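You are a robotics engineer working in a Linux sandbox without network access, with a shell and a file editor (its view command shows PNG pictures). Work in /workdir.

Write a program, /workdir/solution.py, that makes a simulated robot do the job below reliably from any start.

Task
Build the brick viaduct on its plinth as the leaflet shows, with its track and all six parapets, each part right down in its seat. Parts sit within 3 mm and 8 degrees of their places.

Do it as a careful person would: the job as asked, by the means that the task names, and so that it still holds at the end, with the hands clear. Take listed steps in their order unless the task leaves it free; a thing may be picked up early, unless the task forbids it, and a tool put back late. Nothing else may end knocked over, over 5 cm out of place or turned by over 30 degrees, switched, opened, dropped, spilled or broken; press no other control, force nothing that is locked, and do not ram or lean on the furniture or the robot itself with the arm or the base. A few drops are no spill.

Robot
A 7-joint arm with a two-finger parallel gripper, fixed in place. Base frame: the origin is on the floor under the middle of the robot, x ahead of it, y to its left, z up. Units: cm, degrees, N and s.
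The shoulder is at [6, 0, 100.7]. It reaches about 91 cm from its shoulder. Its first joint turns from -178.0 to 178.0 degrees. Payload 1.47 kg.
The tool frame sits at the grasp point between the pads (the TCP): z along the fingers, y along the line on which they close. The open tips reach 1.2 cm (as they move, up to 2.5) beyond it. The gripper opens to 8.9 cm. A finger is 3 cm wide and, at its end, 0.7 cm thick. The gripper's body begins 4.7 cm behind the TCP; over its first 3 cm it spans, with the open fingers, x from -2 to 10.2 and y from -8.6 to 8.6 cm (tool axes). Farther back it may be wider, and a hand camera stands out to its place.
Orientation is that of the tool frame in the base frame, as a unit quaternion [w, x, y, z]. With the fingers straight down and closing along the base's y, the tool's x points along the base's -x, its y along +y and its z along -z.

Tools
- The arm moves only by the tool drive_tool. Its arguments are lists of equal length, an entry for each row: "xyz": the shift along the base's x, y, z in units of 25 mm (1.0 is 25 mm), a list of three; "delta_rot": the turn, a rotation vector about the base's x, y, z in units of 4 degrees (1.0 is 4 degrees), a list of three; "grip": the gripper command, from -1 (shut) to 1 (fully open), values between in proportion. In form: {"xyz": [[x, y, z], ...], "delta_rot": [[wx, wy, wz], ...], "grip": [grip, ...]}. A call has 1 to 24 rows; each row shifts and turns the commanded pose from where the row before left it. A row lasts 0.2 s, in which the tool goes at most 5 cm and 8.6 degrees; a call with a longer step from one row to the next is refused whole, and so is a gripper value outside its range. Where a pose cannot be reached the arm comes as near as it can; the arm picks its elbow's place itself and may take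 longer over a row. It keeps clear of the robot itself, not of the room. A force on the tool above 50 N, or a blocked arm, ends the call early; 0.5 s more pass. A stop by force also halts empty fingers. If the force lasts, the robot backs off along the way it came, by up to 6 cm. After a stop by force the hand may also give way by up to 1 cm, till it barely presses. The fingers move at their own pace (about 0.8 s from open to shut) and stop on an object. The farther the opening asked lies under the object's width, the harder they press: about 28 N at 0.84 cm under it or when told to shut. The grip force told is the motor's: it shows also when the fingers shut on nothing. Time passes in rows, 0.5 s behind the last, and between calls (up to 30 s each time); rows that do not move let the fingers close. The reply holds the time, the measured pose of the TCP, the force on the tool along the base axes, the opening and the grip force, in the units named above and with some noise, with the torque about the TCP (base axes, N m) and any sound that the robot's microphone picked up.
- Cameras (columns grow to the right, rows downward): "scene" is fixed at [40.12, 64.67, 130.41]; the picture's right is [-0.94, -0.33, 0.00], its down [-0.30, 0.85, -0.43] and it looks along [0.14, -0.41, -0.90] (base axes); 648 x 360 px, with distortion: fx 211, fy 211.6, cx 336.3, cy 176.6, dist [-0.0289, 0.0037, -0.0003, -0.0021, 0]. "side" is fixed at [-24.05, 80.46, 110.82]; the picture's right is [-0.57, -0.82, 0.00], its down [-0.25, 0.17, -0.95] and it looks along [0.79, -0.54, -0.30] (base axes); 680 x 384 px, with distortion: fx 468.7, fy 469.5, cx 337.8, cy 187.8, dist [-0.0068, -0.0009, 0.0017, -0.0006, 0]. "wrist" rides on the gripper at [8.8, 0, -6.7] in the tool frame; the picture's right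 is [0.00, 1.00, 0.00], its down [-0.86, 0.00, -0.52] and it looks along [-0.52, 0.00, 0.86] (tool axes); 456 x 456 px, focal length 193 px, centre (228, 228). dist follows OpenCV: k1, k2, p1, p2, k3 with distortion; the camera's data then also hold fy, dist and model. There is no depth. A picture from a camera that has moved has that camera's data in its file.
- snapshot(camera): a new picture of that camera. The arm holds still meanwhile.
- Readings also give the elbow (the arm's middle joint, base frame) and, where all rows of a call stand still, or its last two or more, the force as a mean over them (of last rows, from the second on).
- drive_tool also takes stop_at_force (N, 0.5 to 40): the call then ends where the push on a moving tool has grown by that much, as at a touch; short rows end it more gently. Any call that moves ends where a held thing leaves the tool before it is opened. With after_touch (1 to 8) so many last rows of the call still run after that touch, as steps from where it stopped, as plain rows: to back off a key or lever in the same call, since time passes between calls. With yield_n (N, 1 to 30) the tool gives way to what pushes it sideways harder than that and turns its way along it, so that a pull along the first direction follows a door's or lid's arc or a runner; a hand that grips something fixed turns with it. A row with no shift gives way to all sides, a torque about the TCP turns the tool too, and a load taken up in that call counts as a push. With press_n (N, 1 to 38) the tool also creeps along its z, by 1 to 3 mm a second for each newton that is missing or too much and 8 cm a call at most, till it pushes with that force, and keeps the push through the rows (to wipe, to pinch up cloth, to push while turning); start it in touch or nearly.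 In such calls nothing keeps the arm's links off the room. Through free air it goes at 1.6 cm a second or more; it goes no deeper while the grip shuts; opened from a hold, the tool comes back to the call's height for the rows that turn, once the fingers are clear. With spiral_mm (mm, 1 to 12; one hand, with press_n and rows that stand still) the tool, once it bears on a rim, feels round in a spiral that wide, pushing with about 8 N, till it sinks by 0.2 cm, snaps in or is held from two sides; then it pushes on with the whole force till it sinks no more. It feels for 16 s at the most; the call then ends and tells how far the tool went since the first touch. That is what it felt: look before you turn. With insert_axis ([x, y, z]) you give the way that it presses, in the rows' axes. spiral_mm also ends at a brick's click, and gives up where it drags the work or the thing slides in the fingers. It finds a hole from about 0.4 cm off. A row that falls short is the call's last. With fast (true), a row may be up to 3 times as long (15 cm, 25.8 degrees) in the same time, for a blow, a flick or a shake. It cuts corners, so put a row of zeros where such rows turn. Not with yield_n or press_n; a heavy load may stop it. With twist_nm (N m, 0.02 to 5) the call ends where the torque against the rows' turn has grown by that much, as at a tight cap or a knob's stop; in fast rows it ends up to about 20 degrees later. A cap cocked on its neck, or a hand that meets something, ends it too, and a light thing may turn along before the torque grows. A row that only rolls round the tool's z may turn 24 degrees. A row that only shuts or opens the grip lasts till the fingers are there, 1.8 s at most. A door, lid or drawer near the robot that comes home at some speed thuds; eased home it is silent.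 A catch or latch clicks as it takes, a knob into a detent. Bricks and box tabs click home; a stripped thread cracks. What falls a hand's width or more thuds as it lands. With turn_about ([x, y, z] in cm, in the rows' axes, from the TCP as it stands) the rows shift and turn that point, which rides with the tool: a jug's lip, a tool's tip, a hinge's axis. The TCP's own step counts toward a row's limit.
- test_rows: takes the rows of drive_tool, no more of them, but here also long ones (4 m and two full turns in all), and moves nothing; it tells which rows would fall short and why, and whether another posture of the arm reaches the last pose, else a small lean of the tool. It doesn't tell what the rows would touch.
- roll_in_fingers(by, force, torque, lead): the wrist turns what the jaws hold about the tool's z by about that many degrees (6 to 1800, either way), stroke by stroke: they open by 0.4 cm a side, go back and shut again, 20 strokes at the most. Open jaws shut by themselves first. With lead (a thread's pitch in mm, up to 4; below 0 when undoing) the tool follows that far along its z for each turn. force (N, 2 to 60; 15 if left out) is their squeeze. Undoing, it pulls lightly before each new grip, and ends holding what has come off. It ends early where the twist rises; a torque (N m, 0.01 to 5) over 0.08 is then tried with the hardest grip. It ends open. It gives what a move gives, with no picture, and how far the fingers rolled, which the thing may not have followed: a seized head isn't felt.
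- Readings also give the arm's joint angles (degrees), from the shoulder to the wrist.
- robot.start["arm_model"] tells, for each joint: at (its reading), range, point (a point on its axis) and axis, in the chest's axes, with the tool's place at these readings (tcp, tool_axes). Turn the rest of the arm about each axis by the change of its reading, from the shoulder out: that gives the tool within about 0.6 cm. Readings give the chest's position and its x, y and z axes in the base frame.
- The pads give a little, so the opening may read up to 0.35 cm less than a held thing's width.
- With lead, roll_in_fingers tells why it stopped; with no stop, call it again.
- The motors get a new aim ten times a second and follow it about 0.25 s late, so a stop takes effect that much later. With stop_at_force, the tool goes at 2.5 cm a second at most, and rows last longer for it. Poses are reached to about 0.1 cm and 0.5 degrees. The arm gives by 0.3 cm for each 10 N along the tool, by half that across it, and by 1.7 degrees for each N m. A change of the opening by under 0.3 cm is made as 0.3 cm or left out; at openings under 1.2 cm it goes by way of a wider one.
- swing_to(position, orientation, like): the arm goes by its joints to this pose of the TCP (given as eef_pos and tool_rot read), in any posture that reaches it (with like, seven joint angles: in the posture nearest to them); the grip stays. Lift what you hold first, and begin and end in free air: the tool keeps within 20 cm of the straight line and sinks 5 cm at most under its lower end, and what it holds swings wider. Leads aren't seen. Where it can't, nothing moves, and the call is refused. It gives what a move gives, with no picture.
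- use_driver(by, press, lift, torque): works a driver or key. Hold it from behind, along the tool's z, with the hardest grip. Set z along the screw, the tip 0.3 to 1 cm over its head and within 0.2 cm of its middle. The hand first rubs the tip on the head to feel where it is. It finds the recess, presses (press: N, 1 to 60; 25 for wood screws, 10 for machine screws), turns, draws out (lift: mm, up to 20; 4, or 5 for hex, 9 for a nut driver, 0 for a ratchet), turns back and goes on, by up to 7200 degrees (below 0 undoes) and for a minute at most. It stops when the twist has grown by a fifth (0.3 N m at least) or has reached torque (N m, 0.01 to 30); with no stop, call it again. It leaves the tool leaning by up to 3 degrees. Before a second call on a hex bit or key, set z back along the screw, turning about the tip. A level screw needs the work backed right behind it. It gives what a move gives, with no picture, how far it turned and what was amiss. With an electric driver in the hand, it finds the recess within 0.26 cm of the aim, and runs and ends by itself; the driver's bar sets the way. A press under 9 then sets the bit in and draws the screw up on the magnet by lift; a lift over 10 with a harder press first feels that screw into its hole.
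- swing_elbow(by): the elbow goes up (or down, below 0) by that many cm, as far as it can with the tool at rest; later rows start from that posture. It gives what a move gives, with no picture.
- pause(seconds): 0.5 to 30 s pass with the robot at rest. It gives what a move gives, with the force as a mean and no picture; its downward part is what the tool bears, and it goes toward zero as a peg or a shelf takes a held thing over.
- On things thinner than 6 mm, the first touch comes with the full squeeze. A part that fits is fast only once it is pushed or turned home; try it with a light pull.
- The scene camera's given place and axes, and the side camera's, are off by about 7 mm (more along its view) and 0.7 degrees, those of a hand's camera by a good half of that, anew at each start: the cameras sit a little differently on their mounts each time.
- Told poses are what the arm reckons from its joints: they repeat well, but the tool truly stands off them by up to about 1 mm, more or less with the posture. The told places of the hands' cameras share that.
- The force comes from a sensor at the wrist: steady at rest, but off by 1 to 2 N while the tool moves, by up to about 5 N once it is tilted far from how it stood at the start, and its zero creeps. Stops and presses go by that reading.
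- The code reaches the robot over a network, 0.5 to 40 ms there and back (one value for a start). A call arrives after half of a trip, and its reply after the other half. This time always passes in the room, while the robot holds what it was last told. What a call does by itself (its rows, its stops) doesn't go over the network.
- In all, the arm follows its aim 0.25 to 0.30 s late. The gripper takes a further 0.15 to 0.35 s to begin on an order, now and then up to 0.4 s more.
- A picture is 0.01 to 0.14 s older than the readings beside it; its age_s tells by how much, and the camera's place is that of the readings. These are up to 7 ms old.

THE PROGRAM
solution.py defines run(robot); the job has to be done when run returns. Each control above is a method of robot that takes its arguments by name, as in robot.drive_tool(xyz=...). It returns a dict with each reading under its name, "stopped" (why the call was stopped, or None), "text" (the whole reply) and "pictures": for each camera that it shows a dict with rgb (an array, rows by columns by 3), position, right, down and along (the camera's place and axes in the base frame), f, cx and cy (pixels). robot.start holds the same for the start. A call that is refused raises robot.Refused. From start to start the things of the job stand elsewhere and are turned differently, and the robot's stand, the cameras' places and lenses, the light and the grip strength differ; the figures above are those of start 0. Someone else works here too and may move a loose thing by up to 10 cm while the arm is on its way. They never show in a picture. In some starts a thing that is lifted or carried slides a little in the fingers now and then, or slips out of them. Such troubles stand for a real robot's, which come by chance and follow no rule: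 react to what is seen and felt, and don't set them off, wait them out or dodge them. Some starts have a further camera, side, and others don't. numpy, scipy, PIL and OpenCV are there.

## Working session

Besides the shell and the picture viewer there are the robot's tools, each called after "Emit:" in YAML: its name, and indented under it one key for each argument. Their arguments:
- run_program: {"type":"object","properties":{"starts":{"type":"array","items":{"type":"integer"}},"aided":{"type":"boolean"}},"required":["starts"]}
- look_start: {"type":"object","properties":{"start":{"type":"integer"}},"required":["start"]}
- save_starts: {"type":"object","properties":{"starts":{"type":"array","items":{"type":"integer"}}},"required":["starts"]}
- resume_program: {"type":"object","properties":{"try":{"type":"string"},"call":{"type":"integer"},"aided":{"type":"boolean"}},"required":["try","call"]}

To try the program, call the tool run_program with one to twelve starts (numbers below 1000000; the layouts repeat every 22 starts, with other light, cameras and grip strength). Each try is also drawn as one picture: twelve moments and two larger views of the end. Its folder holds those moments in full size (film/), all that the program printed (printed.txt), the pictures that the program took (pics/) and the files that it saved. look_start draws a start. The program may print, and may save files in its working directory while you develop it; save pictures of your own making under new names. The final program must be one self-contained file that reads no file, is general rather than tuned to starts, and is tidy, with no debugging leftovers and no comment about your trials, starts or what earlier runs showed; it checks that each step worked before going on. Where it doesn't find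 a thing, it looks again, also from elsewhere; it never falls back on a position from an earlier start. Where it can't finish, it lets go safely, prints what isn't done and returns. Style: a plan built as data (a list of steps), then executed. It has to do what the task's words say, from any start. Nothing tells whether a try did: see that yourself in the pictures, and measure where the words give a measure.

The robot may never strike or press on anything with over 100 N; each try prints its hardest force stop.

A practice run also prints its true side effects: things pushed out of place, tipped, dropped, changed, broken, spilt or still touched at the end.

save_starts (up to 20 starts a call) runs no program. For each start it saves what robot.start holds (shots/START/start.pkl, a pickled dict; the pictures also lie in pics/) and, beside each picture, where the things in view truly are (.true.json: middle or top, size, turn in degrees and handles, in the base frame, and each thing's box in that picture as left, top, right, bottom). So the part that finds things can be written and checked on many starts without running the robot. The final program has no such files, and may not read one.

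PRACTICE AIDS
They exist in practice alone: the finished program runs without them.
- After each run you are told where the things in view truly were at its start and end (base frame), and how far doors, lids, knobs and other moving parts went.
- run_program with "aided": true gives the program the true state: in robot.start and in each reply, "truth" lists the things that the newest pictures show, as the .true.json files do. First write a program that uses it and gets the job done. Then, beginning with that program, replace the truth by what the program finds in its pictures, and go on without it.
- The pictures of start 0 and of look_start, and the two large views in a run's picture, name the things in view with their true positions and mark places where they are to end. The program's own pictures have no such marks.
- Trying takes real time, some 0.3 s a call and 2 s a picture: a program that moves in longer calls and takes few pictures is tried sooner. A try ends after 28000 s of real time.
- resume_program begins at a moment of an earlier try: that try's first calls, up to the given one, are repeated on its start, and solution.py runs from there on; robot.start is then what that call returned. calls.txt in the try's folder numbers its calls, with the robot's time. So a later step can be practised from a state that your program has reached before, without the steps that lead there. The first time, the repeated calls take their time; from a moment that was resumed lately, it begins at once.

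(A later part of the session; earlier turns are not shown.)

```bash
cd /workdir; cat src/a_geom.py src/b_kit.py src/c_hand.py
```

```text
"""Builds the brick viaduct: finds each part, turns it upright if need be, seats it, checks it.

Lengths are in cm. A pose is a 4x4 matrix in the base frame. The "site" is the frame of the kit's
board: its origin lies on the board under the plinth's middle, x runs along the viaduct, y away
from the robot and z up. A part's frame has its origin in the middle of its foot.
"""
import functools
import itertools
from collections import namedtuple

import cv2
import numpy as np
from scipy.spatial.transform import Rotation

cv2.setNumThreads(1)
RANDOM = np.random.default_rng(0)

# ------------------------------------------------------------------------------------ geometry

X, Y, Z = np.eye(3)
CORNERS = np.array(list(itertools.product((0, 1), repeat=3)))


def frame(rotation=np.eye(3), position=(0, 0, 0)):
    pose = np.eye(4)
    pose[:3, :3], pose[:3, 3] = rotation, position
    return pose


def shift(*offset):
    return frame(position=np.ravel(offset))


def spin(axis, degrees=1.0):
    return frame(cv2.Rodrigues(np.radians(np.asarray(axis, float) * degrees))[0])


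def invert(pose):
    return frame(pose[:3, :3].T, -pose[:3, 3] @ pose[:3, :3])


def apply(pose, points):
    return points @ pose[:3, :3].T + pose[:3, 3]


def about(point, motion):
    """The motion, carried out about a point instead of the origin."""
    return shift(point) @ motion @ shift(-np.asarray(point))


def unit(vector):
    return vector / (np.linalg.norm(vector, axis=-1, keepdims=True) + 1e-12)


def turn_between(start, end):
    """The rotation vector, in degrees, that takes one pose's orientation to the other's."""
    return np.degrees(Rotation.from_matrix(end[:3, :3] @ start[:3, :3].T).as_rotvec())


def tilt_of(direction):
    return np.degrees(np.arccos(np.clip(direction[2], -1, 1)))


def aligning(source, target):
    """The least turn that takes one direction to another."""
    axis = np.cross(source, target)
    return spin(unit(axis), np.degrees(np.arctan2(np.linalg.norm(axis), source @ target)))


def box_corners(boxes):
    return boxes[..., :1, :] + CORNERS * (boxes[..., 1:, :] - boxes[..., :1, :])


def within(boxes, points):
    return ((points[:, None] > boxes[:, 0]) & (points[:, None] < boxes[:, 1])).all(2)


def hidden(boxes, points, eye):
    """Which of the points the boxes hide from the eye."""
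    ray = eye - points
    ray[np.abs(ray) < 1e-9] = 1e-9
    enter, leave = 0.0, 1.0
    for axis in range(3):
        low, high = ((boxes[:, side, axis, None] - points[:, axis]) / ray[:, axis] for side in (0, 1))
        enter = np.maximum(enter, np.minimum(low, high))
        leave = np.minimum(leave, np.maximum(low, high))
    return (leave > enter).any(0)


def solids(boxes, poses):
    """Boxes put at poses, as rows of middle, half sizes and the three axes."""
    poses = np.reshape(poses, (-1, 4, 4))
    rows = np.empty((len(poses), len(boxes), 5, 3))
    rows[:, :, 0] = np.einsum("pij,bj->pbi", poses[:, :3, :3], boxes.mean(1)) + poses[:, None, :3, 3]
    rows[:, :, 1] = (boxes[:, 1] - boxes[:, 0]) / 2
    rows[:, :, 2:] = poses[:, None, :3, :3].transpose(0, 1, 3, 2)
    return rows.reshape(-1, 5, 3)


def clearance(these, those, enough=3.0):
    """The least gap between two sets of solids, by separating axes; below zero they overlap."""
    def extent(rows):
        return np.einsum("na,nai->ni", rows[:, 1], np.abs(rows[:, 2:]))

    apart = np.abs(these[:, None, 0] - those[:, 0]) - extent(these)[:, None] - extent(those)
    i, j = np.nonzero(apart.max(2) < enough)
    if not len(i):
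        return enough
    a, b = these[i], those[j]
    crossed = np.cross(a[:, 2:, None], b[:, None, 2:]).reshape(-1, 9, 3)
    axes = np.concatenate([a[:, 2:], b[:, 2:], unit(crossed)], 1)
    gap = np.abs(axes @ (a[:, 0] - b[:, 0])[..., None])
    for rows in (a, b):
        gap -= np.abs(axes @ rows[:, 2:].transpose(0, 2, 1)) @ rows[:, 1, :, None]
    gap[:, 6:][np.linalg.norm(crossed, axis=2) < 1e-3] = -np.inf
    return min(enough, gap.max(1).min())


# ------------------------------------------------------------------------------------- the kit

BOARD, GRAVEL, BRICK, STONE, TABLE, WOOD, GRASS = range(7)
BOARD_THICKNESS = 1.2
BOARD_X, BOARD_Y = (-43.0, 43.0), (-20.5, 11.5)


def block(x, y, z, material=BRICK):
    """One box; a single number stands for a span from minus to plus that much."""
    spans = [sorted(span) if np.ndim(span) else (-span, span) for span in (x, y, z)]
    return [(np.transpose(spans), material)]


def pair(x, y, z, material=BRICK):
    """A box and its mirror image across y = 0."""
    return block(x, y, z, material) + block(x, np.negative(y), z, material)


def holed(length, width, z, holes, material):
    """A slab with holes, each given as (x of its middle, half length, half width)."""
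    blocks, start = [], -length
    for middle, half, wide in holes:
        blocks += block((start, middle - half), width, z, material)
        blocks += pair((middle - half, middle + half), (wide, width), z, material)
        start = middle + half
    return blocks + block((start, length), width, z, material)


class Shape:
    """A union of boxes, with sample points along its edges and on its skin."""

    def __init__(self, blocks, step=0.4):
        self.boxes = np.array([box for box, _ in blocks], float)
        self.materials = np.array([material for _, material in blocks])
        self.hull = np.array([self.boxes[:, 0].min(0), self.boxes[:, 1].max(0)])
        self.middle, self.size = self.hull.mean(0), self.hull[1] - self.hull[0]
        self.corners = box_corners(self.boxes).reshape(-1, 3)
        self.step, self.edges = step, self._edge_samples(step)
        self.skin, self.fine_skin = self._skin_samples(600), self._skin_samples(6000)

    def material_at(self, points):
        hits = within(self.boxes, points)
        return np.where(hits.any(1), self.materials[hits.argmax(1)], -1)

    def _edge_samples(self, step):
        """Rows of point, direction and the way out of the body."""
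        rows = []
        for (low, high), axis in itertools.product(self.boxes, range(3)):
            along, first, second = np.roll(np.eye(3), -axis, 0)
            count = max(1, round((high - low)[axis] / step))
            share = (np.arange(count)[:, None] + 0.5) / count * along
            points = low + (high - low) * np.vstack([share + c for c in CORNERS if not c[axis]])
            quarters = np.array([first + second, first - second, -first - second, second - first])
            around = np.array([self.material_at(points + 0.004 * q) for q in quarters]).T
            filled = (around >= 0).sum(1)
            seam = (filled == 2) & (np.where(around >= 0, around, GRASS).min(1) < around.max(1))
            out = unit((around < 0) @ quarters)
            rows.append(np.stack([points, 0 * points + along, out], 1)[(filled % 2 == 1) | seam])
        rows = np.concatenate(rows)
        return rows[np.unique(rows[:, :2].round(2).reshape(-1, 6), axis=0, return_index=True)[1]]

    def _skin_samples(self, tries):
        """Points, normals, materials, and the area that each point stands for."""
        sizes = self.boxes[:, 1] - self.boxes[:, 0]
        areas = (sizes.prod(1, keepdims=True) / sizes).ravel()
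        box, axis = np.divmod(np.searchsorted(np.cumsum(areas), (np.arange(tries) + 0.5) / tries * areas.sum()), 3)
        share = (np.arange(tries)[:, None] * (0.8191725, 0.6710436, 0.5497005) + 0.5) % 1
        side = np.arange(tries) % 2
        share[np.arange(tries), axis] = side
        points, normals = self.boxes[box, 0] + share * sizes[box], np.eye(3)[axis] * (2 * side[:, None] - 1)
        outer = self.material_at(points + 0.004 * normals) < 0
        return points[outer], normals[outer], self.materials[box][outer], 2 * areas.sum() / tries


def arch_shape(length=4.14, width=2.0, radius=3.62):
    steps = np.linspace(0, radius, 7)
    blocks = holed(length, width, (4.4, 4.8), [(0, 2.0, 1.18)], BRICK) + block(length, width, (radius, 4.4))
    for low, high in zip(steps, steps[1:]):
        for side in (-1, 1):
            blocks += block((side * np.sqrt(radius ** 2 - low ** 2), side * length), width, (low, high))
    shape = Shape(blocks)
    x, y, z = shape.edges[:, 0].T
    stepped = (z > 0.01) & (z < 4.0) & (np.abs(x) < length - 0.01)
    vault = [[(radius * np.cos(a), side * width, radius * np.sin(a)), (-np.sin(a), 0, np.cos(a)),
              unit(np.array([-np.cos(a), side, -np.sin(a)]))]
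             for a in np.linspace(0.1, np.pi - 0.1, 26) for side in (-1, 1)]
    shape.edges = np.concatenate([shape.edges[~stepped], vault])
    return shape


SHAPES = {
    "abutment": Shape(
        block(2.0, 2.45, (0, 6.15)) + block((-2.0, 1.15), 2.45, (6.15, 10.9))
        + pair((1.15, 2.0), (2.1, 2.45), (6.15, 10.9)) + block((-2.0, 0.85), 2.45, (10.9, 11.5), STONE)
        + block((-2.0, 0.85), 1.25, (11.5, 12.0), GRAVEL) + pair((-2.0, 0.85), (2.0, 2.6), (11.5, 12.88))
        + pair((-2.0, 0.85), (2.0, 2.6), (12.88, 12.9), STONE), 0.5),
    "pier": Shape(
        block(1.0, 2.45, (0, 6.15)) + pair(1.0, (2.08, 2.45), (6.15, 10.9)) + block(0.25, 2.08, (6.15, 10.85)), 0.5),
    "arch": arch_shape(),
    "deck": Shape(
        block(1.95, 1.1, (0, 0.4), STONE) + block(4.46, 2.8, (0.4, 0.8), STONE)
        + block(4.46, 1.3, (0.8, 0.88), STONE)
        + pair(4.46, (1.3, 2.03), (0.8, 1.2), STONE) + pair(4.46, (2.57, 2.8), (0.8, 1.2), STONE)
        + pair((4.0, 4.46), (2.03, 2.57), (0.8, 1.2), STONE) + pair((-4.0, -4.46), (2.03, 2.57), (0.8, 1.2), STONE)),
    "track": Shape(block(6.73, 1.25, (0, 0.57), GRAVEL) + pair(6.73, (0.44, 0.56), (0.57, 0.8), GRAVEL)),
    "parapet": Shape(
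        block(4.0, 0.25, (0, 0.4)) + block(4.39, 0.29, (0.4, 1.68)) + block(4.39, 0.29, (1.68, 1.7), STONE), 0.3),
}

SOCKETS = [(-14.5, 2.02, 2.46), (-4.5, 1.02, 2.46), (4.5, 1.02, 2.46), (14.5, 2.02, 2.46)]
LAWN = Shape(holed(17.8, 5.0, (1.4, 2.2), SOCKETS, GRASS), 0.6)
PLINTH = Shape(holed(17.8, 5.0, (1.4, 2.2), SOCKETS, GRASS) + block(18.0, 5.2, (0, 1.4)), 0.6)
RACK = Shape(holed(10.8, 0.8, (0, 0.7), [(-5.9, 4.05, 0.3), (5.9, 4.05, 0.3)], WOOD))
STAND = Shape(block(0.4, 1.8, (0, 0.7), WOOD))
BOARD_TILES = Shape([tile for xs in itertools.pairwise(np.linspace(*BOARD_X, 9))
                     for ys in itertools.pairwise(np.linspace(*BOARD_Y, 4))
                     for tile in block(xs, ys, (-0.01, 0), BOARD)], 5)
LEAFLET, LEAFLET_POSE = np.array([[(-22, 0, 0), (23, 12, 34)]]), shift(0, 14.5, -BOARD_THICKNESS) @ spin(X, -30)


class Body:
    """A shape at a pose."""

    def __init__(self, shape, pose, kind=None):
        self.shape, self.pose, self.kind = shape, pose, kind

    def at(self, pose):
        return Body(self.shape, pose, self.kind)

    @property
    def middle(self):
        return apply(self.pose, self.shape.middle)

    @property
    def bottom(self):
        return apply(self.pose, self.shape.corners)[:, 2].min()

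    def hull(self):
        return solids(self.shape.hull[None], self.pose)

    def solids(self):
        return solids(self.shape.boxes, self.pose)

    def distance(self, other):
        """How far the same corner of two poses lies apart at most."""
        corners = box_corners(self.shape.hull)
        return np.linalg.norm(apply(self.pose, corners) - apply(other.pose, corners), axis=1).max()


def part(kind, pose):
    return Body(SHAPES[kind], pose, kind)


def fixtures(site):
    """What is fast to the board: the parapet racks, the track stands and the plinth."""
    return ([Body(RACK, site @ shift(31.5, y, 0)) for y in (-9, -13, -17)]
            + [Body(STAND, site @ shift(x, -15.5, 0)) for x in (-12.5, -4.5, 4.5, 12.5)] + [Body(PLINTH, site)])


# ------------------------------------------------------------------------------------ the hand

OPEN = 8.89
CAMERA_MOUNT = frame(np.array([(0, 1, 0), (-0.8557, 0, -0.5174), (-0.5174, 0, 0.8557)]).T, (8.66, 0, -6.76))


def tip_reach(opening):
    """How far the finger tips stand beyond the TCP; the linkage swings them out as they shut."""
    return np.sqrt(5.5 ** 2 - (opening / 2 - 0.9) ** 2) - 3.0


def finger_boxes(opening, shut=None):
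    """The fingers and their links, or the room they sweep between two openings."""
    shut = opening if shut is None else shut
    inner, outer, tip, root = shut / 2, opening / 2, tip_reach(shut), tip_reach(opening)
    blocks = (pair(1.5, (inner, outer + 0.78), (root - 1.0, tip))
              + pair(1.5, (inner, outer + 1.15), (root - 3.0, tip - 1.0))
              + pair(1.6, (inner, outer + 2.6), (root - 4.4, root - 3.0))
              + pair(1.8, (0, outer + 4.2), (-8.0, root - 4.4)))
    return np.array([box for box, _ in blocks])


PALM_BOXES = np.array([box for box, _ in
                       block(2.6, 5.3, (-7.7, -4.7)) + block(3.9, 5.4, (-15, -7.7))
                       + block((0, 10.4), 1.6, (-11.5, -4.7)) + block((-5.2, 0), 2.2, (-12.7, -8.1))
                       + block(4.8, 6.5, (-30, -15))])


def hand_boxes(opening, shut=None):
    return np.concatenate([finger_boxes(opening, shut), PALM_BOXES])
```

```bash
cd /workdir; cat src/d_view.py src/e_find.py
```

```text
# ------------------------------------------------------------------------------------ pictures

def read_map(image, pixels):
    pixels = pixels.astype(np.float32)
    return cv2.remap(image, pixels[..., 0], pixels[..., 1], cv2.INTER_CUBIC, borderMode=cv2.BORDER_REPLICATE)


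class View:
    """A picture with its camera, and the maps that the searches read."""

    def __init__(self, picture, camera, tool=None, opening=OPEN):
        rgb = np.ascontiguousarray(picture["rgb"])
        self.camera, self.tool = camera, tool
        self.lens = np.array([(picture["f"], 0, picture["cx"] - 0.5),
                              (0, picture.get("fy", picture["f"]), picture["cy"] - 0.5), (0, 0, 1)])
        if picture.get("dist") is not None:
            rgb = cv2.undistort(rgb, self.lens, np.asarray(picture["dist"], float))
        self.height, self.width = rgb.shape[:2]
        smooth = cv2.GaussianBlur(rgb.astype(np.float32), (0, 0), 0.6)
        self.tone = np.sqrt(smooth + 8)
        logs = np.log(cv2.GaussianBlur(smooth, (0, 0), 0.5) + 2)
        self.chroma = (logs[..., 0] - logs[..., 1]) + 1j * (logs[..., 1] - logs[..., 2])
        self.trust = np.clip((smooth[..., 1] - 12) / 30, 0, 1)
        slope = (cv2.Sobel(self.tone, -1, 1, 0) + 1j * cv2.Sobel(self.tone, -1, 0, 1)) / 8
        grain = (slope ** 2).sum(2) / ((np.abs(slope) ** 2).sum(2) + 0.3 ** 2)
        self.grain = cv2.GaussianBlur(grain.real, (0, 0), 0.8) + 1j * cv2.GaussianBlur(grain.imag, (0, 0), 0.8)
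        self.free = np.zeros(rgb.shape[:2], np.uint8)
        self.free[4:-4, 4:-4] = 1
        if tool is not None:
            self._mask_hand(opening)

    def _mask_hand(self, opening):
        boxes = finger_boxes(opening)
        boxes[:, 0, 2] = np.maximum(boxes[:, 0, 2], -6)
        for corners in box_corners(boxes):
            self.fill(self.free, apply(self.tool, corners), 0)
        self.free[int(self.lens[1, 2] + 0.7 * self.lens[1, 1]):] = 0
        self.free = cv2.erode(self.free, np.ones((5, 5)))

    @property
    def eye(self):
        return self.camera[:3, 3]

    def projection(self):
        return self.lens @ invert(self.camera)[:3]

    def project(self, points):
        rays = apply(self.projection(), points)
        return rays[..., :2] / np.maximum(rays[..., 2:], 1e-3), rays[..., 2]

    def pixels_under(self, poses, points):
        """Rows and columns of the points at each of the poses; what is out of view lands on the rim."""
        matrices = (self.projection() @ poses).astype(np.float32)
        rays = matrices[:, :, :3] @ points.T.astype(np.float32) + matrices[:, :, 3:]
        pixels = rays[:, :2] / np.maximum(rays[:, 2:], 1e-3) + 0.5
        return pixels[:, 1].clip(0, self.height - 1).astype(int), pixels[:, 0].clip(0, self.width - 1).astype(int)

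    def at(self, image, points):
        return image[self.pixels_under(np.eye(4)[None], points)][0]

    def shows(self, points):
        return self.at(self.free, points) > 0

    def fill(self, image, corners, value):
        pixels, depth = self.project(corners)
        if depth.min() > 1:
            cv2.fillConvexPoly(image, cv2.convexHull(np.int32(pixels * 8 + 0.5)), int(value), cv2.LINE_8, 3)

    def flatten(self, image, plane, size):
        """The image as it lies on a plane, whose pose is scaled to take cells to places."""
        return cv2.warpPerspective(image, self.projection() @ plane[:, (0, 1, 3)], size,
                                   flags=cv2.INTER_LINEAR | cv2.WARP_INVERSE_MAP)

    def unhidden(self, body, points, others):
        """Which points, given in the body's frame, show in the picture."""
        world = apply(body.pose, points)
        seen = self.shows(world)
        for other in [body] + self.in_front(body, others):
            back = invert(other.pose)
            seen[seen] = ~hidden(other.shape.boxes, apply(back, world[seen]), apply(back, self.eye))
        return seen

    def in_front(self, body, others):
        """The others that may hide some of the body."""
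        middle, reach = body.middle, np.linalg.norm(body.shape.size) / 2
        line, near = self.eye - middle, []
        for other in others:
            offset = other.middle - middle
            off_line = offset - line * np.clip(offset @ line / (line @ line), 0, 1)
            if np.linalg.norm(off_line) < reach + np.linalg.norm(other.shape.size) / 2:
                near.append(other)
        return near

    def edges_of(self, body, others=(), outline=False):
        """The body's edge points that show, and the normal to each edge in the picture."""
        points, along, out = body.shape.edges.transpose(1, 0, 2)
        seen = self.unhidden(body, points + 0.02 * out, others)
        if outline:
            to_eye = unit(apply(invert(body.pose), self.eye) - points)
            seen &= np.abs((out * to_eye).sum(1)) < np.abs((np.cross(out, along) * to_eye).sum(1))
        points, along = points[seen], along[seen]
        run = self.project(apply(body.pose, points + 0.01 * along))[0] - self.project(apply(body.pose, points))[0]
        return points, unit(run)[:, ::-1] * (-1, 1), np.linalg.norm(run, axis=1) * 100

    def find_edges(self, image, pixels, normals, radius):
        """How far along each normal the nearest clear step in the image lies, and how clear it is."""
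        steps = np.arange(-radius - 1, radius + 1.01, 0.5)
        lines = pixels[:, None] + steps[:, None] * normals[:, None]
        sideways = normals[:, None, ::-1] * (-1.5, 1.5)
        profile = sum(read_map(image, lines + side * sideways) for side in (-1, 0, 1)) / 3
        profile = profile.reshape(*lines.shape[:2], -1)
        slope, steps = np.linalg.norm(profile[:, 2:] - profile[:, :-2], axis=2), steps[1:-1]
        before, here, after = slope[:, :-2], slope[:, 1:-1], slope[:, 2:]
        merit = ((here >= after) & (here > before)) * np.minimum(here, 0.8) * np.exp(-1.4 * (steps[1:-1] / radius) ** 2)
        pick = np.arange(len(pixels)), merit.argmax(1)
        before, here, after = before[pick], here[pick], after[pick]
        offset = steps[pick[1] + 1] + 0.25 * (before - after) / np.minimum(before - 2 * here + after, -1e-6)
        found = merit[pick] > 0
        return np.where(found, offset, 0), found * np.clip((here - 0.1) / 0.4, 0, 1)


def fixed_view(picture):
    return View(picture, frame(np.column_stack([picture[axis] for axis in ("right", "down", "along")]),
                               picture["position"]))


def edge_equations(view, body, others, radius, image=None):
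    """Weighted normal equations' rows for a small motion of the body, in the base frame."""
    points, normals, _ = view.edges_of(body, others, outline=image is not None)
    if not len(points):
        return np.zeros((0, 3)), np.zeros((0, 3)), np.zeros(0), np.zeros(0)
    world = apply(body.pose, points)
    pixels, depth = view.project(world)
    offset, clear = view.find_edges(view.tone if image is None else image, pixels, normals, radius)
    rows = view.projection()[:, :3]
    pull = (normals @ rows[:2] - (normals * pixels).sum(1)[:, None] * rows[2]) / depth[:, None]
    return world, pull, offset, clear


def twist(step):
    return shift(step[:3]) @ spin(np.degrees(step[3:]))


FREE = (1, 1, 1, 15, 15, 15)
LEVEL = (1, 1, 0.005, 0.05, 0.05, 15)


def fit_edges(body, views, others=(), slack=FREE, axes=np.eye(3), radii=(3, 2, 2, 1.5, 1.5)):
    """Draws the body's edges onto those in the pictures.

    slack tells how far (cm and degrees, along and about the axes) it is expected to be off.
    Returns the body and the share of its visible edges that the pictures bear out.
    """
    basis = np.kron(np.eye(2), axes)
    prior = basis @ np.diag(1 / np.r_[slack[:3], np.radians(slack[3:])] ** 2) @ basis.T
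    moved, support = np.zeros(6), 0.0
    for radius in radii:
        world, pull, offset, clear = map(np.concatenate, zip(*(edge_equations(v, body, others, radius) for v in views)))
        if len(world) < 8:
            return body, 0.0
        rows = np.hstack([pull, np.cross(world - body.middle, pull)])
        step = np.zeros(6)
        for _ in range(3):
            weight = clear / (1 + ((offset - rows @ step) * 3 / radius) ** 2)
            step = np.linalg.solve((rows.T * weight) @ rows + prior, rows.T @ (weight * offset) - prior @ moved)
        moved += step
        body = body.at(about(body.middle, twist(step)) @ body.pose)
        support = np.mean(np.minimum(2 * clear, 1) * np.exp(-((offset - rows @ step) / 0.9) ** 2))
    return body, support


def green_of(view):
    lean = view.chroma.imag - view.chroma.real
    return np.clip((lean - 0.25) / 0.25, 0, 1) * (view.chroma.real < 0.14) * view.free


def spot_plinth(views, middle, span, heights, cell):
    """The best match of a green slab flanked by blue: its site frame and the match, 0 to 1."""
    size = int(2 * span / cell)
    across = np.arange(-int(22 / cell), int(22 / cell) + 1) * cell
    colours = [np.dstack([green_of(v), (v.chroma.real < -0.04) * (v.chroma.imag < 0) * v.free, v.free])
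               .astype(np.float32) for v in views]
    best = (-1, None)
    for height in heights:
        plane = shift(middle[0] - span, middle[1] - span, height) @ np.diag([cell, cell, 1, 1])
        total = sum(view.flatten(image, plane, (size, size)) for view, image in zip(views, colours))
        green, blue = (total[..., i] / np.maximum(total[..., 2], 1) for i in (0, 1))
        for yaw in np.radians(np.arange(0, 180, 3)):
            u = np.abs(across * np.cos(yaw) + across[:, None] * np.sin(yaw))
            v = np.abs(across[:, None] * np.cos(yaw) - across * np.sin(yaw))
            slab, flanks = (u < 17.8) & (v < 5), (u < 18) & (v > 6.5) & (v < 10)
            border = (u < 20.5) & (v < 8) & ~slab
            match = (cv2.filter2D(green, -1, slab / slab.sum() - border / border.sum(), borderType=0)
                     + 0.5 * cv2.filter2D(blue, -1, flanks / flanks.sum(), borderType=0)) / 1.3
            _, score, _, (column, row) = cv2.minMaxLoc(match)
            if score > best[0]:
                best = (score, shift(apply(plane, np.array([column, row, -2.2]))) @ spin(Z, np.degrees(yaw)))
    score, site = best
    return (site if site[:2, 1] @ site[:2, 3] > 0 else site @ spin(Z, 180)), score


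def calibrate(site, views, height=None):
    """Fits the plinth and the camera's seat on the hand together, and corrects the views."""
    if height is not None:
        site = shift(0, 0, height - site[2, 3]) @ site
    lawns = [cv2.GaussianBlur(3 * green_of(view).astype(np.float32), (0, 0), 1) for view in views]
    prior = np.diag(1 / np.array([3, 3, 3 if height is None else 1e-4, 1e-5, 1e-5, 0.1] + [0.5] * 3 + [0.01] * 3) ** 2)
    moved = np.zeros(12)
    for radius in (14, 10, 7, 5, 4, 3, 2, 2, 1.5, 1.5):
        parts = []
        for view, lawn in zip(views, lawns):
            rough = radius > 3
            world, pull, offset, clear = edge_equations(
                view, Body(LAWN if rough else PLINTH, site), (), radius, lawn if rough else None)
            turn = view.camera[:3, :3]
            parts.append((np.hstack([pull, np.cross(world - site[:3, 3], pull),
                                     -pull @ turn, -np.cross(world - view.eye, pull) @ turn]), offset, clear))
        rows, offset, clear = map(np.concatenate, zip(*parts))
        step = np.zeros(12)
        for _ in range(4):
            weight = clear / (1 + ((offset - rows @ step) * 3 / radius) ** 2)
            step = np.linalg.solve((rows.T * weight) @ rows + prior, rows.T @ (weight * offset) - prior @ moved)
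        moved += step
        site = about(site[:3, 3], twist(step[:6])) @ site
        for view in views:
            view.camera = view.camera @ twist(step[6:])
    support = np.mean(np.minimum(2 * clear, 1) * np.exp(-((offset - rows @ step) / 0.9) ** 2))
    return site, invert(views[0].tool) @ views[0].camera, support


def pose_of(reading):
    w, x, y, z = reading["tool_rot"]
    return frame(Rotation.from_quat([x, y, z, w]).as_matrix(), reading["eef_pos"])


def wrist_view(picture, reading, mount):
    """The picture's own axes give the tool's turn more finely than the reading does."""
    axes = np.column_stack([picture[axis] for axis in ("right", "down", "along")])
    tool = frame(Rotation.from_matrix(axes @ CAMERA_MOUNT[:3, :3].T).as_matrix(), reading["eef_pos"])
    return View(picture, tool @ mount, tool, reading["width"])


# ------------------------------------------------------------------------------- finding parts

AREA = np.array([(-62.0, -24.0), (62.0, 18.0)])
HUES = np.array([0, 0.25 + 0.255j, 0.48 + 0.36j, 0.28 + 0.42j, 0, 0.38 + 0.56j, 0.03 + 1j])
LEVELS = (-BOARD_THICKNESS, 0.0, 0.7, 2.2)
FACES = [np.eye(4), spin(X, 90), spin(Y, 90)]


def palette_of(site, views):
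    """The chroma of each material in this light, from that of the board, the lawn and the table."""
    def median(xs, ys, z):
        points = apply(site, np.array(list(itertools.product(xs, ys, [z])), float))
        seen = np.concatenate([view.at(view.chroma, points[view.shows(points)]) for view in views])
        return np.median(seen.real) + 1j * np.median(seen.imag)

    board = median(range(-17, 18, 2), (-11, -9, -7, 7, 9), 0)
    palette = board + HUES * abs(median(range(-17, 18, 2), (-4, 4), 2.2) - board)
    palette[TABLE] = median((-49, -47, -45, 45, 47, 49), range(-22, 12, 2), -BOARD_THICKNESS)
    return palette


def level_under(site, body):
    """The height, in the site, of the board or the table under a body's middle."""
    x, y, _ = apply(invert(site), body.middle)
    return 0.0 if BOARD_X[0] < x < BOARD_X[1] and BOARD_Y[0] < y < BOARD_Y[1] else -BOARD_THICKNESS


def levelled(body, height):
    """The body set flat on its lowest face at that height."""
    axes = body.pose[:3, :3]
    up = np.abs(axes[2]).argmax()
    body = body.at(about(body.middle, aligning(axes[:, up] * np.sign(axes[2, up]), Z)) @ body.pose)
    return body.at(shift(0, 0, height - body.bottom) @ body.pose)


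def turned_over(body):
    """The poses that fill the same room as the body's but differ from it."""
    axes = (X, Y, Z) if body.kind == "abutment" else (X,)
    return [body.at(body.pose @ about(body.shape.middle, spin(axis, 180))) for axis in axes]


def plausible(body, colour, support):
    """A parapet's thin sides take on the colour of what is near them."""
    return colour > (-0.35 if body.kind == "parapet" else 0.2) and support > 0.45


class Ground:
    """The height, in the site, of what loose parts can rest on."""
    CELL = 0.05

    def __init__(self, site, bodies):
        self.to_cells = np.diag([1 / self.CELL, 1 / self.CELL, 1, 1]) @ shift(*-AREA[0], 0) @ invert(site)
        heights = np.full(np.int32((AREA[1] - AREA[0]) / self.CELL)[::-1], -BOARD_THICKNESS, np.float32)
        boxes = [apply(self.to_cells @ body.pose, corners) for body in [Body(BOARD_TILES, site)] + list(bodies)
                 for corners in box_corners(body.shape.boxes)]
        for corners in sorted(boxes, key=lambda box: box[:, 2].max()):
            cv2.fillConvexPoly(heights, cv2.convexHull(np.int32(corners[:, :2])), corners[:, 2].max())
        self.lowest, self.highest = cv2.erode(heights, np.ones((7, 7))), cv2.dilate(heights, np.ones((7, 7)))

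    def misfit(self, shape, poses):
        """How far the shape floats or is sunk at each of the poses."""
        matrices = self.to_cells @ poses
        x, y, z = (matrices[:, :3, :3] @ shape.edges[::2, 0].T + matrices[:, :3, 3:]).transpose(1, 0, 2)
        cells = y.astype(int).clip(0, len(self.lowest) - 1), x.astype(int).clip(0, self.lowest.shape[1] - 1)
        return np.maximum((self.lowest[cells] - z).max(1), (z - self.highest[cells]).min(1)).clip(0)


class Evidence:
    """Tells for each pixel how much better a part's material fits it than what is known to be there."""

    def __init__(self, views, site, palette, fixed, grounded=True):
        self.views, self.site, self.palette, self.known = views, site, palette, list(fixed)
        self.gains, self.best_views = {view: self._gain_of(view) for view in views}, {}
        self.ground = Ground(site, fixed) if grounded else None
        self.slots = [part("parapet", site @ shift(x, y, 0.3)) for x in (25.6, 37.4) for y in (-9, -13, -17)]

    def _paint(self, view):
        paint = np.full(view.free.shape, 255, np.uint8)
        for x, y in itertools.product(range(-64, 64, 8), range(-24, 24, 8)):
            view.fill(paint, apply(self.site, CORNERS * (8, 8, 0) + (x, y, -BOARD_THICKNESS)), TABLE)
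        for x, z in itertools.product(range(-24, 24, 8), range(-2, 30, 4)):
            view.fill(paint, apply(self.site @ LEAFLET_POSE, CORNERS * (8, 0, 4) + (x, 0, z)), 255)
        boxes = [(apply(body.pose, corners), material) for body in [Body(BOARD_TILES, self.site)] + self.known
                 for corners, material in zip(box_corners(body.shape.boxes), body.shape.materials)]
        for corners, material in sorted(boxes, key=lambda box: box[0][:, 2].max()):
            view.fill(paint, corners, material)
        return paint

    def _gain_of(self, view):
        redder = np.maximum(view.chroma.real - self.palette[BRICK].real - 0.03, 0)
        chroma = (view.chroma - redder * (1 + 0.16j)).astype(np.complex64)
        noise = 1.5 / view.tone[..., 1] ** 2

        def likeness(colour, spread):
            return np.exp(-0.5 * (np.abs(chroma - colour) / (spread + noise)) ** 2)

        paint = self._paint(view)
        colours = self.palette.astype(np.complex64)
        first, second = (colours[np.minimum(change(paint, np.ones((3, 3))), GRASS)] for change in (cv2.erode, cv2.dilate))
        blend = np.clip(((chroma - first) * np.conj(second - first)).real / (np.abs(second - first) ** 2 + 1e-6), 0, 1)
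        behind = np.where(paint <= GRASS, 0.25 + likeness(first + blend * (second - first), 0.03), 1)
        gain = np.zeros((STONE + 1, *paint.shape), np.float32)
        for material in (GRAVEL, BRICK, STONE):
            fit = 0.1 + likeness(colours[material], 0.07 if material == BRICK else 0.05)
            gain[material] = (fit - behind) / (fit + behind) * view.trust * view.free
        gain[BOARD] = view.free
        return gain

    def explain(self, body):
        """Takes the pixels of a body that has been found out of the evidence."""
        self.known.append(body)
        for view, gain in self.gains.items():
            covered = np.zeros_like(view.free)
            for corners in box_corners(body.shape.boxes):
                view.fill(covered, apply(body.pose, corners), 1)
            gain[:, cv2.dilate(covered, np.ones((3, 3))) > 0] = 0

    def views_on(self, body):
        """The few views that show most of the place where the body is."""
        cell = tuple(np.round(body.middle[:2] / 6))
        if cell not in self.best_views:
            points = np.r_[6 * np.array(cell), self.site[2, 3]] + np.vstack([CORNERS * 8, CORNERS * 4 + 2]) - (4, 4, 0)
            self.best_views[cell] = sorted(self.views, key=lambda view: -(
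                view.shows(points) / np.linalg.norm(points - view.eye, axis=1) ** 2).sum())[:6]
        return self.best_views[cell]

    def weigh(self, body, poses):
        """For poses near the body's: the colour evidence, the area seen and the edge evidence."""
        points, normals, materials, area = body.shape.skin
        colour, seen, lines = np.zeros((3, len(poses)))
        for view in self.views_on(body):
            gain = self.gains[view]
            to_eye = np.einsum("nji,nj->ni", poses[:, :3, :3], view.eye - poses[:, :3, 3]) - body.shape.middle
            front = ~hidden(body.shape.boxes, points + 0.01 * normals, apply(invert(body.pose), view.eye))
            facing = area * np.maximum(unit(to_eye) @ normals[front].T, 0)
            rows, columns = view.pixels_under(poses, points[front])
            colour += (gain[materials[front], rows, columns] * facing).sum(1)
            seen += (gain[BOARD, rows, columns] * facing).sum(1)
            edge, across, _ = view.edges_of(body)
            rows, columns = view.pixels_under(poses, edge)
            lines += ((view.grain[rows, columns] * gain[BOARD, rows, columns]) @ (across @ (1, -1j)) ** 2).real
        return colour, seen, lines * body.shape.step

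    def score(self, body, poses=None):
        poses = body.pose[None] if poses is None else poses
        colour, seen, lines = self.weigh(body, poses)
        misfit = (self.ground.misfit(body.shape, poses) - 0.15).clip(0, 2) if self.ground else 0
        return colour + 0.15 * lines - 0.4 * seen * misfit

    def seeds(self, kind, area, count, cell=0.4):
        """Rough poses where the pictures agree on something of the part's colour and size."""
        shape = SHAPES[kind]
        size = tuple(np.int32((area[1] - area[0]) / cell))
        heights = np.arange(-0.9, shape.size.max() + 1, 0.6)
        images = [cv2.merge([gain[np.unique(shape.materials)].max(0), gain[BOARD]]) for gain in self.gains.values()]
        volume = np.array([sum(view.flatten(image, self.site @ shift(*area[0], z) @ np.diag([cell, cell, 1, 1]), size)
                               for view, image in zip(self.views, images)) for z in heights])
        volume = volume[..., 0] / (volume[..., 1] + 1)
        across = np.arange(-18, 19) * cell
        found = []
        for face in FACES:
            length, width, height = np.abs(face[:3, :3]) @ shape.size
            if height > 4 * min(length, width) and kind != "pier":
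                continue
            for level in (-BOARD_THICKNESS, 0.0, 0.7):
                slab = volume[(heights > level) & (heights < level + max(height, 0.7))].mean(0)
                matches = np.array([cv2.filter2D(slab, -1, np.float32(
                    (np.abs(across * np.cos(yaw) + across[:, None] * np.sin(yaw)) < length / 2)
                    & (np.abs(across[:, None] * np.cos(yaw) - across * np.sin(yaw)) < width / 2)))
                    for yaw in np.radians(range(0, 180, 10))]) * cell ** 2 / (length * width)
                best = matches.max(0)
                for row, column in zip(*np.nonzero((best > 0.02) & (best == cv2.dilate(best, np.ones((7, 7)))))):
                    place = shift(*(area[0] + cell * np.array([column, row])), level + height / 2)
                    turn = spin(Z, 10 * matches[:, row, column].argmax()) @ face
                    found.append((best[row, column], part(kind, self.site @ place @ turn @ shift(-shape.middle))))
        found = [body for _, body in sorted(found, key=lambda item: -item[0])[:12 * count]]
        chosen = []
        for body in sorted(found, key=lambda body: -self.score(body)[0]):
            if sum(np.linalg.norm(body.middle - other.middle) < 3 for other in chosen) < 2:
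                chosen.append(body)
        return chosen[:2 * count]

    def search(self, body, pivot=None, reach=0.6, rounds=6):
        """Climbs to the best pose near a rough one; with a pivot, only across and about that axis."""
        lever = np.linalg.norm(body.shape.size * (1 - np.eye(3)), axis=1) / 2
        axis = np.arange(3) == pivot
        spread = np.diag(np.r_[np.ones(3), 1 / lever] * reach * (np.r_[~axis, axis] if axis.any() else 1)) ** 2
        for _ in range(rounds):
            steps = RANDOM.multivariate_normal(np.zeros(6), spread, 60 if axis.any() else 150)
            motions = np.tile(np.eye(4), (len(steps), 1, 1))
            motions[:, :3, :3], motions[:, :3, 3] = Rotation.from_rotvec(steps[:, 3:]).as_matrix(), steps[:, :3]
            scores = self.score(body, body.pose @ about(body.shape.middle, motions))
            best = steps[np.argsort(-scores)[:len(steps) // 10]]
            body = body.at(body.pose @ about(body.shape.middle, twist(best.mean(0))))
            spread = 0.25 * spread + 0.75 * best.T @ best / len(best)
        return body

    def settle(self, body):
        """Fits the edges, either way up, and flat on whatever it may stand on if that fits as well."""
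        views = self.views_on(body)
        ways = sorted([body] + turned_over(body), key=lambda way: -self.score(way)[0] * (1 + 0.05 * way.pose[2, 2]))[:2]
        ways += [self.search(way, rounds=10) for way in ways]
        fits = [fit_edges(way, views, self.known, radii=(2, 1.5, 1.5)) for way in ways]
        flats = []
        for (way, _), level in itertools.product(fits, LEVELS):
            flat = levelled(way, self.site[2, 3] + level)
            if (flat.distance(way) < 0.9 and self.ground.misfit(flat.shape, flat.pose[None])[0] < 0.06
                    and all(flat.distance(other) > 0.15 for other in flats)):
                flats.append(flat)
        for flat in flats:
            flat, support = fit_edges(flat, views, self.known, LEVEL, radii=(2, 1.5, 1.5))
            fits.append((flat, support + 0.04))
        for slot in self.slots:
            if body.kind == "parapet" and abs(body.pose[2, 2]) > 0.9 and np.linalg.norm(slot.middle - body.middle) < 1:
                flat, support = fit_edges(slot, views, self.known, np.multiply(LEVEL, 0.1), radii=(2, 1.5))
                fits.append((flat, support + 0.2))

        def merit(fit):
            colour, seen, _ = self.weigh(fit[0], fit[0].pose[None])
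            misfit = self.ground.misfit(body.shape, fit[0].pose[None])[0]
            return fit[1] + 0.5 * colour[0] / (seen[0] + 1e-6) - 0.5 * max(misfit - 0.12, 0) + 0.08 * fit[0].pose[2, 2]
        return max(fits, key=merit)[0]

    def quality(self, body):
        """How well the colours and the edges bear a body out, each from 0 to 1, and the area seen."""
        colour, seen, _ = self.weigh(body, body.pose[None])
        support = fit_edges(body, self.views_on(body), self.known, (0.01,) * 6, radii=(2,))[1]
        return colour[0] / (0.6 * seen[0] + 1e-6), support, seen[0]

    def confirm(self, *rivals):
        """The best of these readings of one thing, if the pictures bear it out; it then counts as known."""
        body = max(map(self.settle, rivals), key=self.score)
        colour, support, seen = self.quality(body)
        if DEBUG: DEBUG(self, body)
        if plausible(body, colour, support) and seen > body.shape.size.max():
            self.explain(body)
            return body
        return None

    def find(self, missing, area):
        """Looks for the missing kinds: big parts before parapets, and the plainest first."""
        found = []
        for group in ([kind for kind in missing if kind != "parapet"], [kind for kind in missing if kind == "parapet"]):
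            wanted = None
            while group and len(group) != wanted:
                wanted = len(group)
                rough = [self.search(seed, np.abs(seed.pose[2, :3]).argmax()) for kind in sorted(set(group))
                         for seed in self.seeds(kind, area, group.count(kind) + 1)] + self.slots
                while rough := [body for body in rough if body.kind in group
                                and all(clearance(body.hull(), other.hull()) > -0.4 for other in found)]:
                    scores, rough = zip(*sorted(((self.score(body)[0], body) for body in rough), key=lambda pair: -pair[0]))
                    if scores[0] < 0:
                        break
                    rivals = [rough[0]] + [body for score, body in zip(scores[1:], rough[1:]) if score > 0.4 * scores[0]
                                           and clearance(body.hull(), rough[0].hull()) < -0.4][:3]
                    rough = [body for body in rough if body not in rivals]
                    if body := self.confirm(*rivals):
                        found.append(body)
                        group.remove(body.kind)
        return found

DEBUG=None
```

```bash
cd /workdir; cat src/f_arm.py src/g_world.py
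```

```text
# ------------------------------------------------------------------------------------- the arm

class Setback(Exception):
    """Something went otherwise than planned; the step has to begin again with a fresh look."""


class Arm:
    """The arm's kinematics, with the elbow up and in the arm's plane."""
    DRIVEN = [0, 1, 3, 4, 5, 6]

    def __init__(self, start):
        model, chest = start["arm_model"], frame(np.transpose(start["chest axes"]), start["chest position"])
        self.zero, self.limits = np.array(model["at"]), np.array(model["range"]) + (5, -5)
        self.limits[3] = 42, 158
        self.points, self.axes = apply(chest, np.array(model["point"])), np.array(model["axis"]) @ chest[:3, :3].T
        self.tool = chest @ frame(np.transpose(model["tool_axes"]), model["tcp"])

    def forward(self, angles):
        """The tool's pose, and each joint's place and axis."""
        pose, points, axes = np.eye(4), np.empty((7, 3)), np.empty((7, 3))
        for joint, (point, axis, angle) in enumerate(zip(self.points, self.axes, angles - self.zero)):
            points[joint], axes[joint] = apply(pose, point), pose[:3, :3] @ axis
            turn = spin(axis, angle)
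            turn[:3, 3] = point - turn[:3, :3] @ point
            pose = pose @ turn
        return pose @ self.tool, points, axes

    def solve(self, pose, near=None):
        """Joint angles for the pose, or None."""
        if near is None:
            x, y = (pose[:3, 3] - 25 * pose[:3, 2] - self.points[0])[:2]
            angles = np.array([np.degrees(np.arctan2(y, x)), 10, 0, 100, 0, 70, 0])
            tool, _, axes = self.forward(angles)
            angles[6] = turn_between(aligning(tool[:3, 2], pose[:3, 2]) @ tool, pose) @ pose[:3, 2] * (axes[6] @ tool[:3, 2])
        else:
            angles = np.array(near, float)
        for _ in range(25):
            tool, points, axes = self.forward(angles)
            error = np.r_[pose[:3, 3] - tool[:3, 3], 30 * cv2.Rodrigues(pose[:3, :3] @ tool[:3, :3].T)[0][:, 0]]
            if np.abs(error).max() < 0.03:
                angles[6] = (angles[6] + 180) % 360 - 180 if near is None else angles[6]
                return angles if ((angles > self.limits[:, 0]) & (angles < self.limits[:, 1])).all() else None
            moves = np.hstack([np.cross(axes, tool[:3, 3] - points), 30 * axes])[self.DRIVEN]
            step = np.degrees(moves @ np.linalg.solve(moves.T @ moves + np.eye(6), error))
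            angles[self.DRIVEN] += step * min(1, 25 / np.abs(step).max())
            angles[3] = min(angles[3], self.limits[3, 1] + 1)
        return None

    def strain(self, angles):
        """A cost for postures that are nearly stretched, folded or wound up."""
        return max(angles[3] - 145, 55 - angles[3], 20 - abs(angles[5]), abs(angles[6]) - 155, 0) / 15

    def forearm(self, angles):
        elbow, wrist = self.forward(angles)[1][3:5]
        reach = np.linalg.norm(wrist - elbow)
        return solids(np.array([[(-6, -6, 0), (6, 6, reach + 5)]]), shift(elbow) @ aligning(Z, unit(wrist - elbow)))

    def rise(self, pose, angles, height):
        """Poses and angles on a way straight up to that height, drawn in where the reach ends."""
        way = [(pose, angles)]
        while pose[2, 3] < height - 0.5:
            inward = unit((self.points[0] - pose[:3, 3]) * (1, 1, 0))
            for pull in (0, 0.7, 1.5, 3, -1.5):
                above = shift(pull * inward + min(3, height - pose[2, 3]) * Z) @ pose
                if (solved := self.solve(above, angles)) is not None:
                    break
            else:
                break
            pose, angles = above, solved
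            way.append((pose, angles))
        return way


def between(start, end, step=1.0):
    """Poses along the straight way from one pose to another, ends included."""
    move, turn = end[:3, 3] - start[:3, 3], turn_between(start, end)
    count = int(np.ceil(max(np.linalg.norm(move) / step, np.linalg.norm(turn) / 8, 1e-3)))
    return [shift(share * move) @ about(start[:3, 3], spin(turn, share)) @ start for share in np.linspace(0, 1, count + 1)]


class Hand:
    """Moves the hand, and keeps the commanded pose and what is held (as a body in the tool frame)."""

    def __init__(self, robot):
        self.robot, self.arm, self.reading = robot, Arm(robot.start), robot.start
        self.aim, self.order, self.held, self.held_width = self.pose, OPEN, None, 0.0

    @property
    def pose(self):
        return pose_of(self.reading)

    @property
    def angles(self):
        return np.array(self.reading["joint angles"])

    @property
    def load(self):
        return self.held.at(self.pose @ self.held.pose)

    def solids(self, poses):
        rows = solids(hand_boxes(self.reading["width"]), poses)
        return rows if self.held is None else np.concatenate([rows, solids(self.held.shape.boxes, poses @ self.held.pose)])

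    def _take(self, reading):
        self.reading = reading
        if self.held is not None and abs(reading["width"] - self.held_width) > 0.2 + 0.1 * self.held_width:
            self.held = None
            raise Setback("the part left the fingers")

    def _rows(self, rows, **options):
        reading = self.robot.drive_tool(xyz=[list(move / 2.5) for move, _ in rows],
                                        delta_rot=[list(turn / 4) for _, turn in rows],
                                        grip=[2 * self.order / OPEN - 1] * len(rows), **options)
        return reading

    def drive(self, *goals, step=4.0, touch=None):
        """Goes straight from pose to pose. With touch, it ends at that force, and tells whether it did."""
        way = [self.aim]
        for goal in goals:
            way += between(way[-1], goal, step)[1:]
        for first in range(0, len(way) - 1, 24):
            leg = way[first:first + 25]
            reading = self._rows([(b[:3, 3] - a[:3, 3], turn_between(a, b)) for a, b in itertools.pairwise(leg)],
                                 **({"stop_at_force": touch} if touch else {}))
            self.aim, reached = leg[-1], pose_of(reading)
            if touch and reading["stopped"]:
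                along = unit(leg[-1][:3, 3] - leg[0][:3, 3])
                self.aim = shift(along * (along @ (reached - self.aim)[:3, 3])) @ self.aim
            elif reading["stopped"] or np.linalg.norm((reached - self.aim)[:3, 3]) > 1:
                self.aim = reached
                self._take(reading)
                raise Setback("the hand fell short")
            self._take(reading)
            if reading["stopped"]:
                return True
        return False

    def nudge(self, *offset, **options):
        return self.drive(shift(*offset) @ self.aim, **options)

    def centre_on(self, goal):
        """Goes to a pose and takes out what the arm has missed it by."""
        self.drive(goal, step=2.0)
        miss = (goal - self.pose)[:3, 3]
        if np.linalg.norm(miss[:2]) > 0.06:
            self.nudge(miss)

    def grip(self, opening):
        self.order, self.held = float(np.clip(opening, 0, OPEN)), None
        self.reading = self._rows([(np.zeros(3), np.zeros(3))])

    def _swing(self, pose, angles):
        x, y, z, w = Rotation.from_matrix(pose[:3, :3]).as_quat()
        try:
            reading = self.robot.swing_to(position=list(pose[:3, 3]), orientation=[w, x, y, z], like=list(angles))
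        except self.robot.Refused:
            return False
        self.aim = pose_of(reading) if reading["stopped"] else pose
        self._take(reading)
        if reading["stopped"]:
            raise Setback("a swing was stopped")
        return True

    def travel(self, goal, obstacles):
        """Swings to a pose, rising first and sinking last no more than the obstacles need."""
        if (final := self.arm.solve(goal)) is None:
            raise Setback("a pose is out of reach")
        lowest = min(self.aim[2, 3], goal[2, 3])
        for height in lowest + np.arange(0, 37, 4):
            up, down = self.arm.rise(self.aim, self.angles, height), self.arm.rise(goal, final, height)
            start, end = up[-1][1], down[-1][1]
            count = int(np.abs(end - start).max() / 4) + 3
            arc = np.array([self.arm.forward(angles)[0] for angles in np.linspace(start, end, count)])
            needed = 2.0 if count > 8 else 1.2
            if clearance(self.solids(arc), obstacles) < needed:
                continue
            if len(up) > 1:
                self.drive(*(pose for pose, _ in up[1:]), step=3.5)
            if self._swing(*down[-1]):
                if len(down) > 1:
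                    self.drive(*(pose for pose, _ in down[-2::-1]), step=3.5)
                return
        raise Setback("there is no free way")

    def look(self, mount):
        return wrist_view(self.robot.snapshot(camera="wrist")["pictures"]["wrist"], self.reading, mount)

    def viewpoint(self, target, eye, obstacles):
        """The handiest tool pose that has the camera near the eye and the target clear of the fingers."""
        inward = unit((self.arm.points[0] - eye) * (1, 1, 0))
        for offset in (0, 3 * inward, -4 * inward, 6 * inward + 2 * Z, 5 * Z, 10 * inward + 3 * Z, 15 * inward + 3 * Z):
            options = []
            for heading, tilt in itertools.product(range(0, 360, 20), (0, 12, 24, 36, 48)):
                turn = spin(Z, heading) @ spin(X, 180) @ spin(Y, tilt)
                pose = shift(eye + offset - apply(turn, CAMERA_MOUNT[:3, 3])) @ turn
                x, y, z = apply(invert(pose @ CAMERA_MOUNT), target)
                aside, below = np.degrees(np.arctan2((x, y), z))
                if abs(aside) < 22 and -30 < below < 2:
                    roll = np.linalg.norm(turn_between(self.aim, pose))
                    options.append((abs(aside) / 15 + abs(below + 12) / 15 + tilt / 40 + roll / 70, pose))
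            for _, pose in sorted(options, key=lambda option: option[0]):
                if clearance(self.solids(pose), obstacles) > 2.2 and (angles := self.arm.solve(pose)) is not None:
                    if self.arm.strain(angles) < 0.8:
                        return pose
        return None


# ---------------------------------------------------------------------------- what stands where

SURROUNDINGS = np.array([box for box, _ in block(BOARD_X, BOARD_Y, (-5, 0)) + block(90, (-25, 70), (-9, -BOARD_THICKNESS))])
UNSEEN = np.array([box for box, _ in block((-62, -17), (-24, 18), (0, 13)) + block((17, 62), (-24, 18), (0, 9))])


class World:
    """The site, the loose parts and the seated ones, as the hand camera has seen them."""

    def __init__(self, hand, kinds):
        self.hand, self.kinds = hand, kinds
        self.site, self.mount, self.palette = None, CAMERA_MOUNT, None
        self.loose, self.seated, self.surveyed = [], {}, False

    def fixed(self):
        return fixtures(self.site) + list(self.seated.values())

    def missing(self):
        kinds = list(self.kinds)
        for body in self.loose + list(self.seated.values()) + [self.hand.held] * (self.hand.held is not None):
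            kinds.remove(body.kind)
        return kinds

    def obstacles(self, without=None):
        rows = [solids(SURROUNDINGS, self.site), solids(LEAFLET, self.site @ LEAFLET_POSE)]
        rows += [body.solids() for body in self.fixed()] + [body.hull() for body in self.loose if body is not without]
        return np.concatenate(rows + [solids(UNSEEN, self.site)] * (not self.surveyed))

    def views_of(self, target, distance, bearings, slant=27):
        """Pictures of a place from these bearings in the site, each that many degrees from overhead."""
        views, obstacles = [], self.obstacles()
        for bearing in bearings:
            direction = self.site[:3, :3] @ apply(spin(Z, bearing) @ spin(Y, slant), Z)
            pose = self.hand.viewpoint(target, target + distance * direction, obstacles)
            if pose is not None:
                self.hand.travel(pose, obstacles)
                views.append(self.hand.look(self.mount))
        return views

    def views_at(self, x, y, distance, bearings):
        return self.views_of(apply(self.site, np.array([x, y, 1.0])), distance, bearings)

    def locate(self):
        """Finds the plinth: roughly from the room's cameras, then from the hand, all round if need be."""
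        pictures = self.hand.robot.start["pictures"]
        guesses = [spot_plinth([fixed_view(pictures[name])], (40, 0), 75, range(65, 92, 3), 1.25)[0]
                   for name in ("scene", "side") if name in pictures]
        guesses += [spin(Z, bearing) @ shift(58, 0, guesses[0][2, 3]) @ spin(Z, -90) for bearing in (0, 45, -45)]
        for self.site in guesses:
            views = self.views_at(0, 0, 34, (-90, 180, 0))
            if len(views) < 2:
                continue
            site, match = spot_plinth(views, self.site[:2, 3], 32, self.site[2, 3] + np.arange(-5, 6, 1.0), 0.6)
            if match > 0.6:
                self.site, self.mount, support = calibrate(site, views)
                if support > 0.4:
                    return views
        raise Setback("the plinth is not to be seen")

    def feel_board(self):
        """Touches the board with the shut fingers, which tells its height better than pictures do."""
        self.hand.grip(0)
        above = self.site @ shift(3, -9.5, 2.5 + tip_reach(0)) @ spin(Z, -90) @ spin(X, 180)
        self.hand.travel(above if self.hand.arm.solve(above) is not None else above @ spin(Z, 90), self.obstacles())
        self.hand.nudge(0, 0, -1.5)
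        touched = self.hand.nudge(0, 0, -1.8, step=0.15, touch=2.5)
        height = self.hand.pose[2, 3] - tip_reach(0)
        self.hand.nudge(0, 0, 3)
        self.hand.grip(OPEN)
        return height if touched and abs(height - self.site[2, 3]) < 0.6 else self.site[2, 3]

    def tour(self, turn=0):
        views = []
        for x in (36, 0, -36):
            bearings = (-90, 90) if x == 0 else (-90, -20, 50, 130, 200)
            views += self.views_at(x, -8 if x == 0 else -5, 29, np.add(bearings, turn))
        return views

    def explore(self):
        """Finds the board, sets the hand camera by it and finds the parts."""
        views = self.locate()
        height = self.feel_board()
        views += self.tour()
        self.site, self.mount, _ = calibrate(self.site, views, height)
        self.palette = palette_of(self.site, views)
        self.review(views, AREA)
        self.surveyed = True

    def survey(self, turn):
        """Looks over the whole table anew."""
        self.hand.grip(OPEN)
        self.review(self.tour(turn), AREA)

    def review(self, views, area, suspect=None):
        """Checks the loose parts against the pictures and looks in the area for those that are gone."""
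        evidence = Evidence(views, self.site, self.palette, self.fixed())
        before, self.loose = self.loose, []
        for body in sorted(before, key=lambda body: -body.shape.size.prod()):
            colour, support, seen = evidence.quality(body)
            if body is suspect or (seen > 1.5 * body.shape.size.prod() ** (2 / 3) and not plausible(body, colour, support)):
                body = evidence.confirm(body)
            else:
                evidence.explain(body)
            self.loose += [body] * (body is not None)
        self.loose += evidence.find(self.missing(), area)

    def area_round(self, body):
        middle = apply(invert(self.site), body.middle)[:2]
        return np.clip([middle - 16, middle + 16], *AREA)

    def inspect(self, body, bearings):
        """Looks closely at a loose part; returns it as now seen, or whichever of its kind is nearest."""
        self.hand.grip(OPEN)
        views = self.views_of(body.middle, 17 + body.shape.size.max() / 3, bearings)
        self.review(views, self.area_round(body), body)
        near = [other for other in self.loose if other.kind == body.kind]
        nearest = min(near, key=lambda other: np.linalg.norm(other.middle - body.middle), default=None)
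        if nearest is None or np.linalg.norm(nearest.middle - body.middle) > 1.5:
            raise Setback(f"a {body.kind} is not where it was")
        return nearest
```

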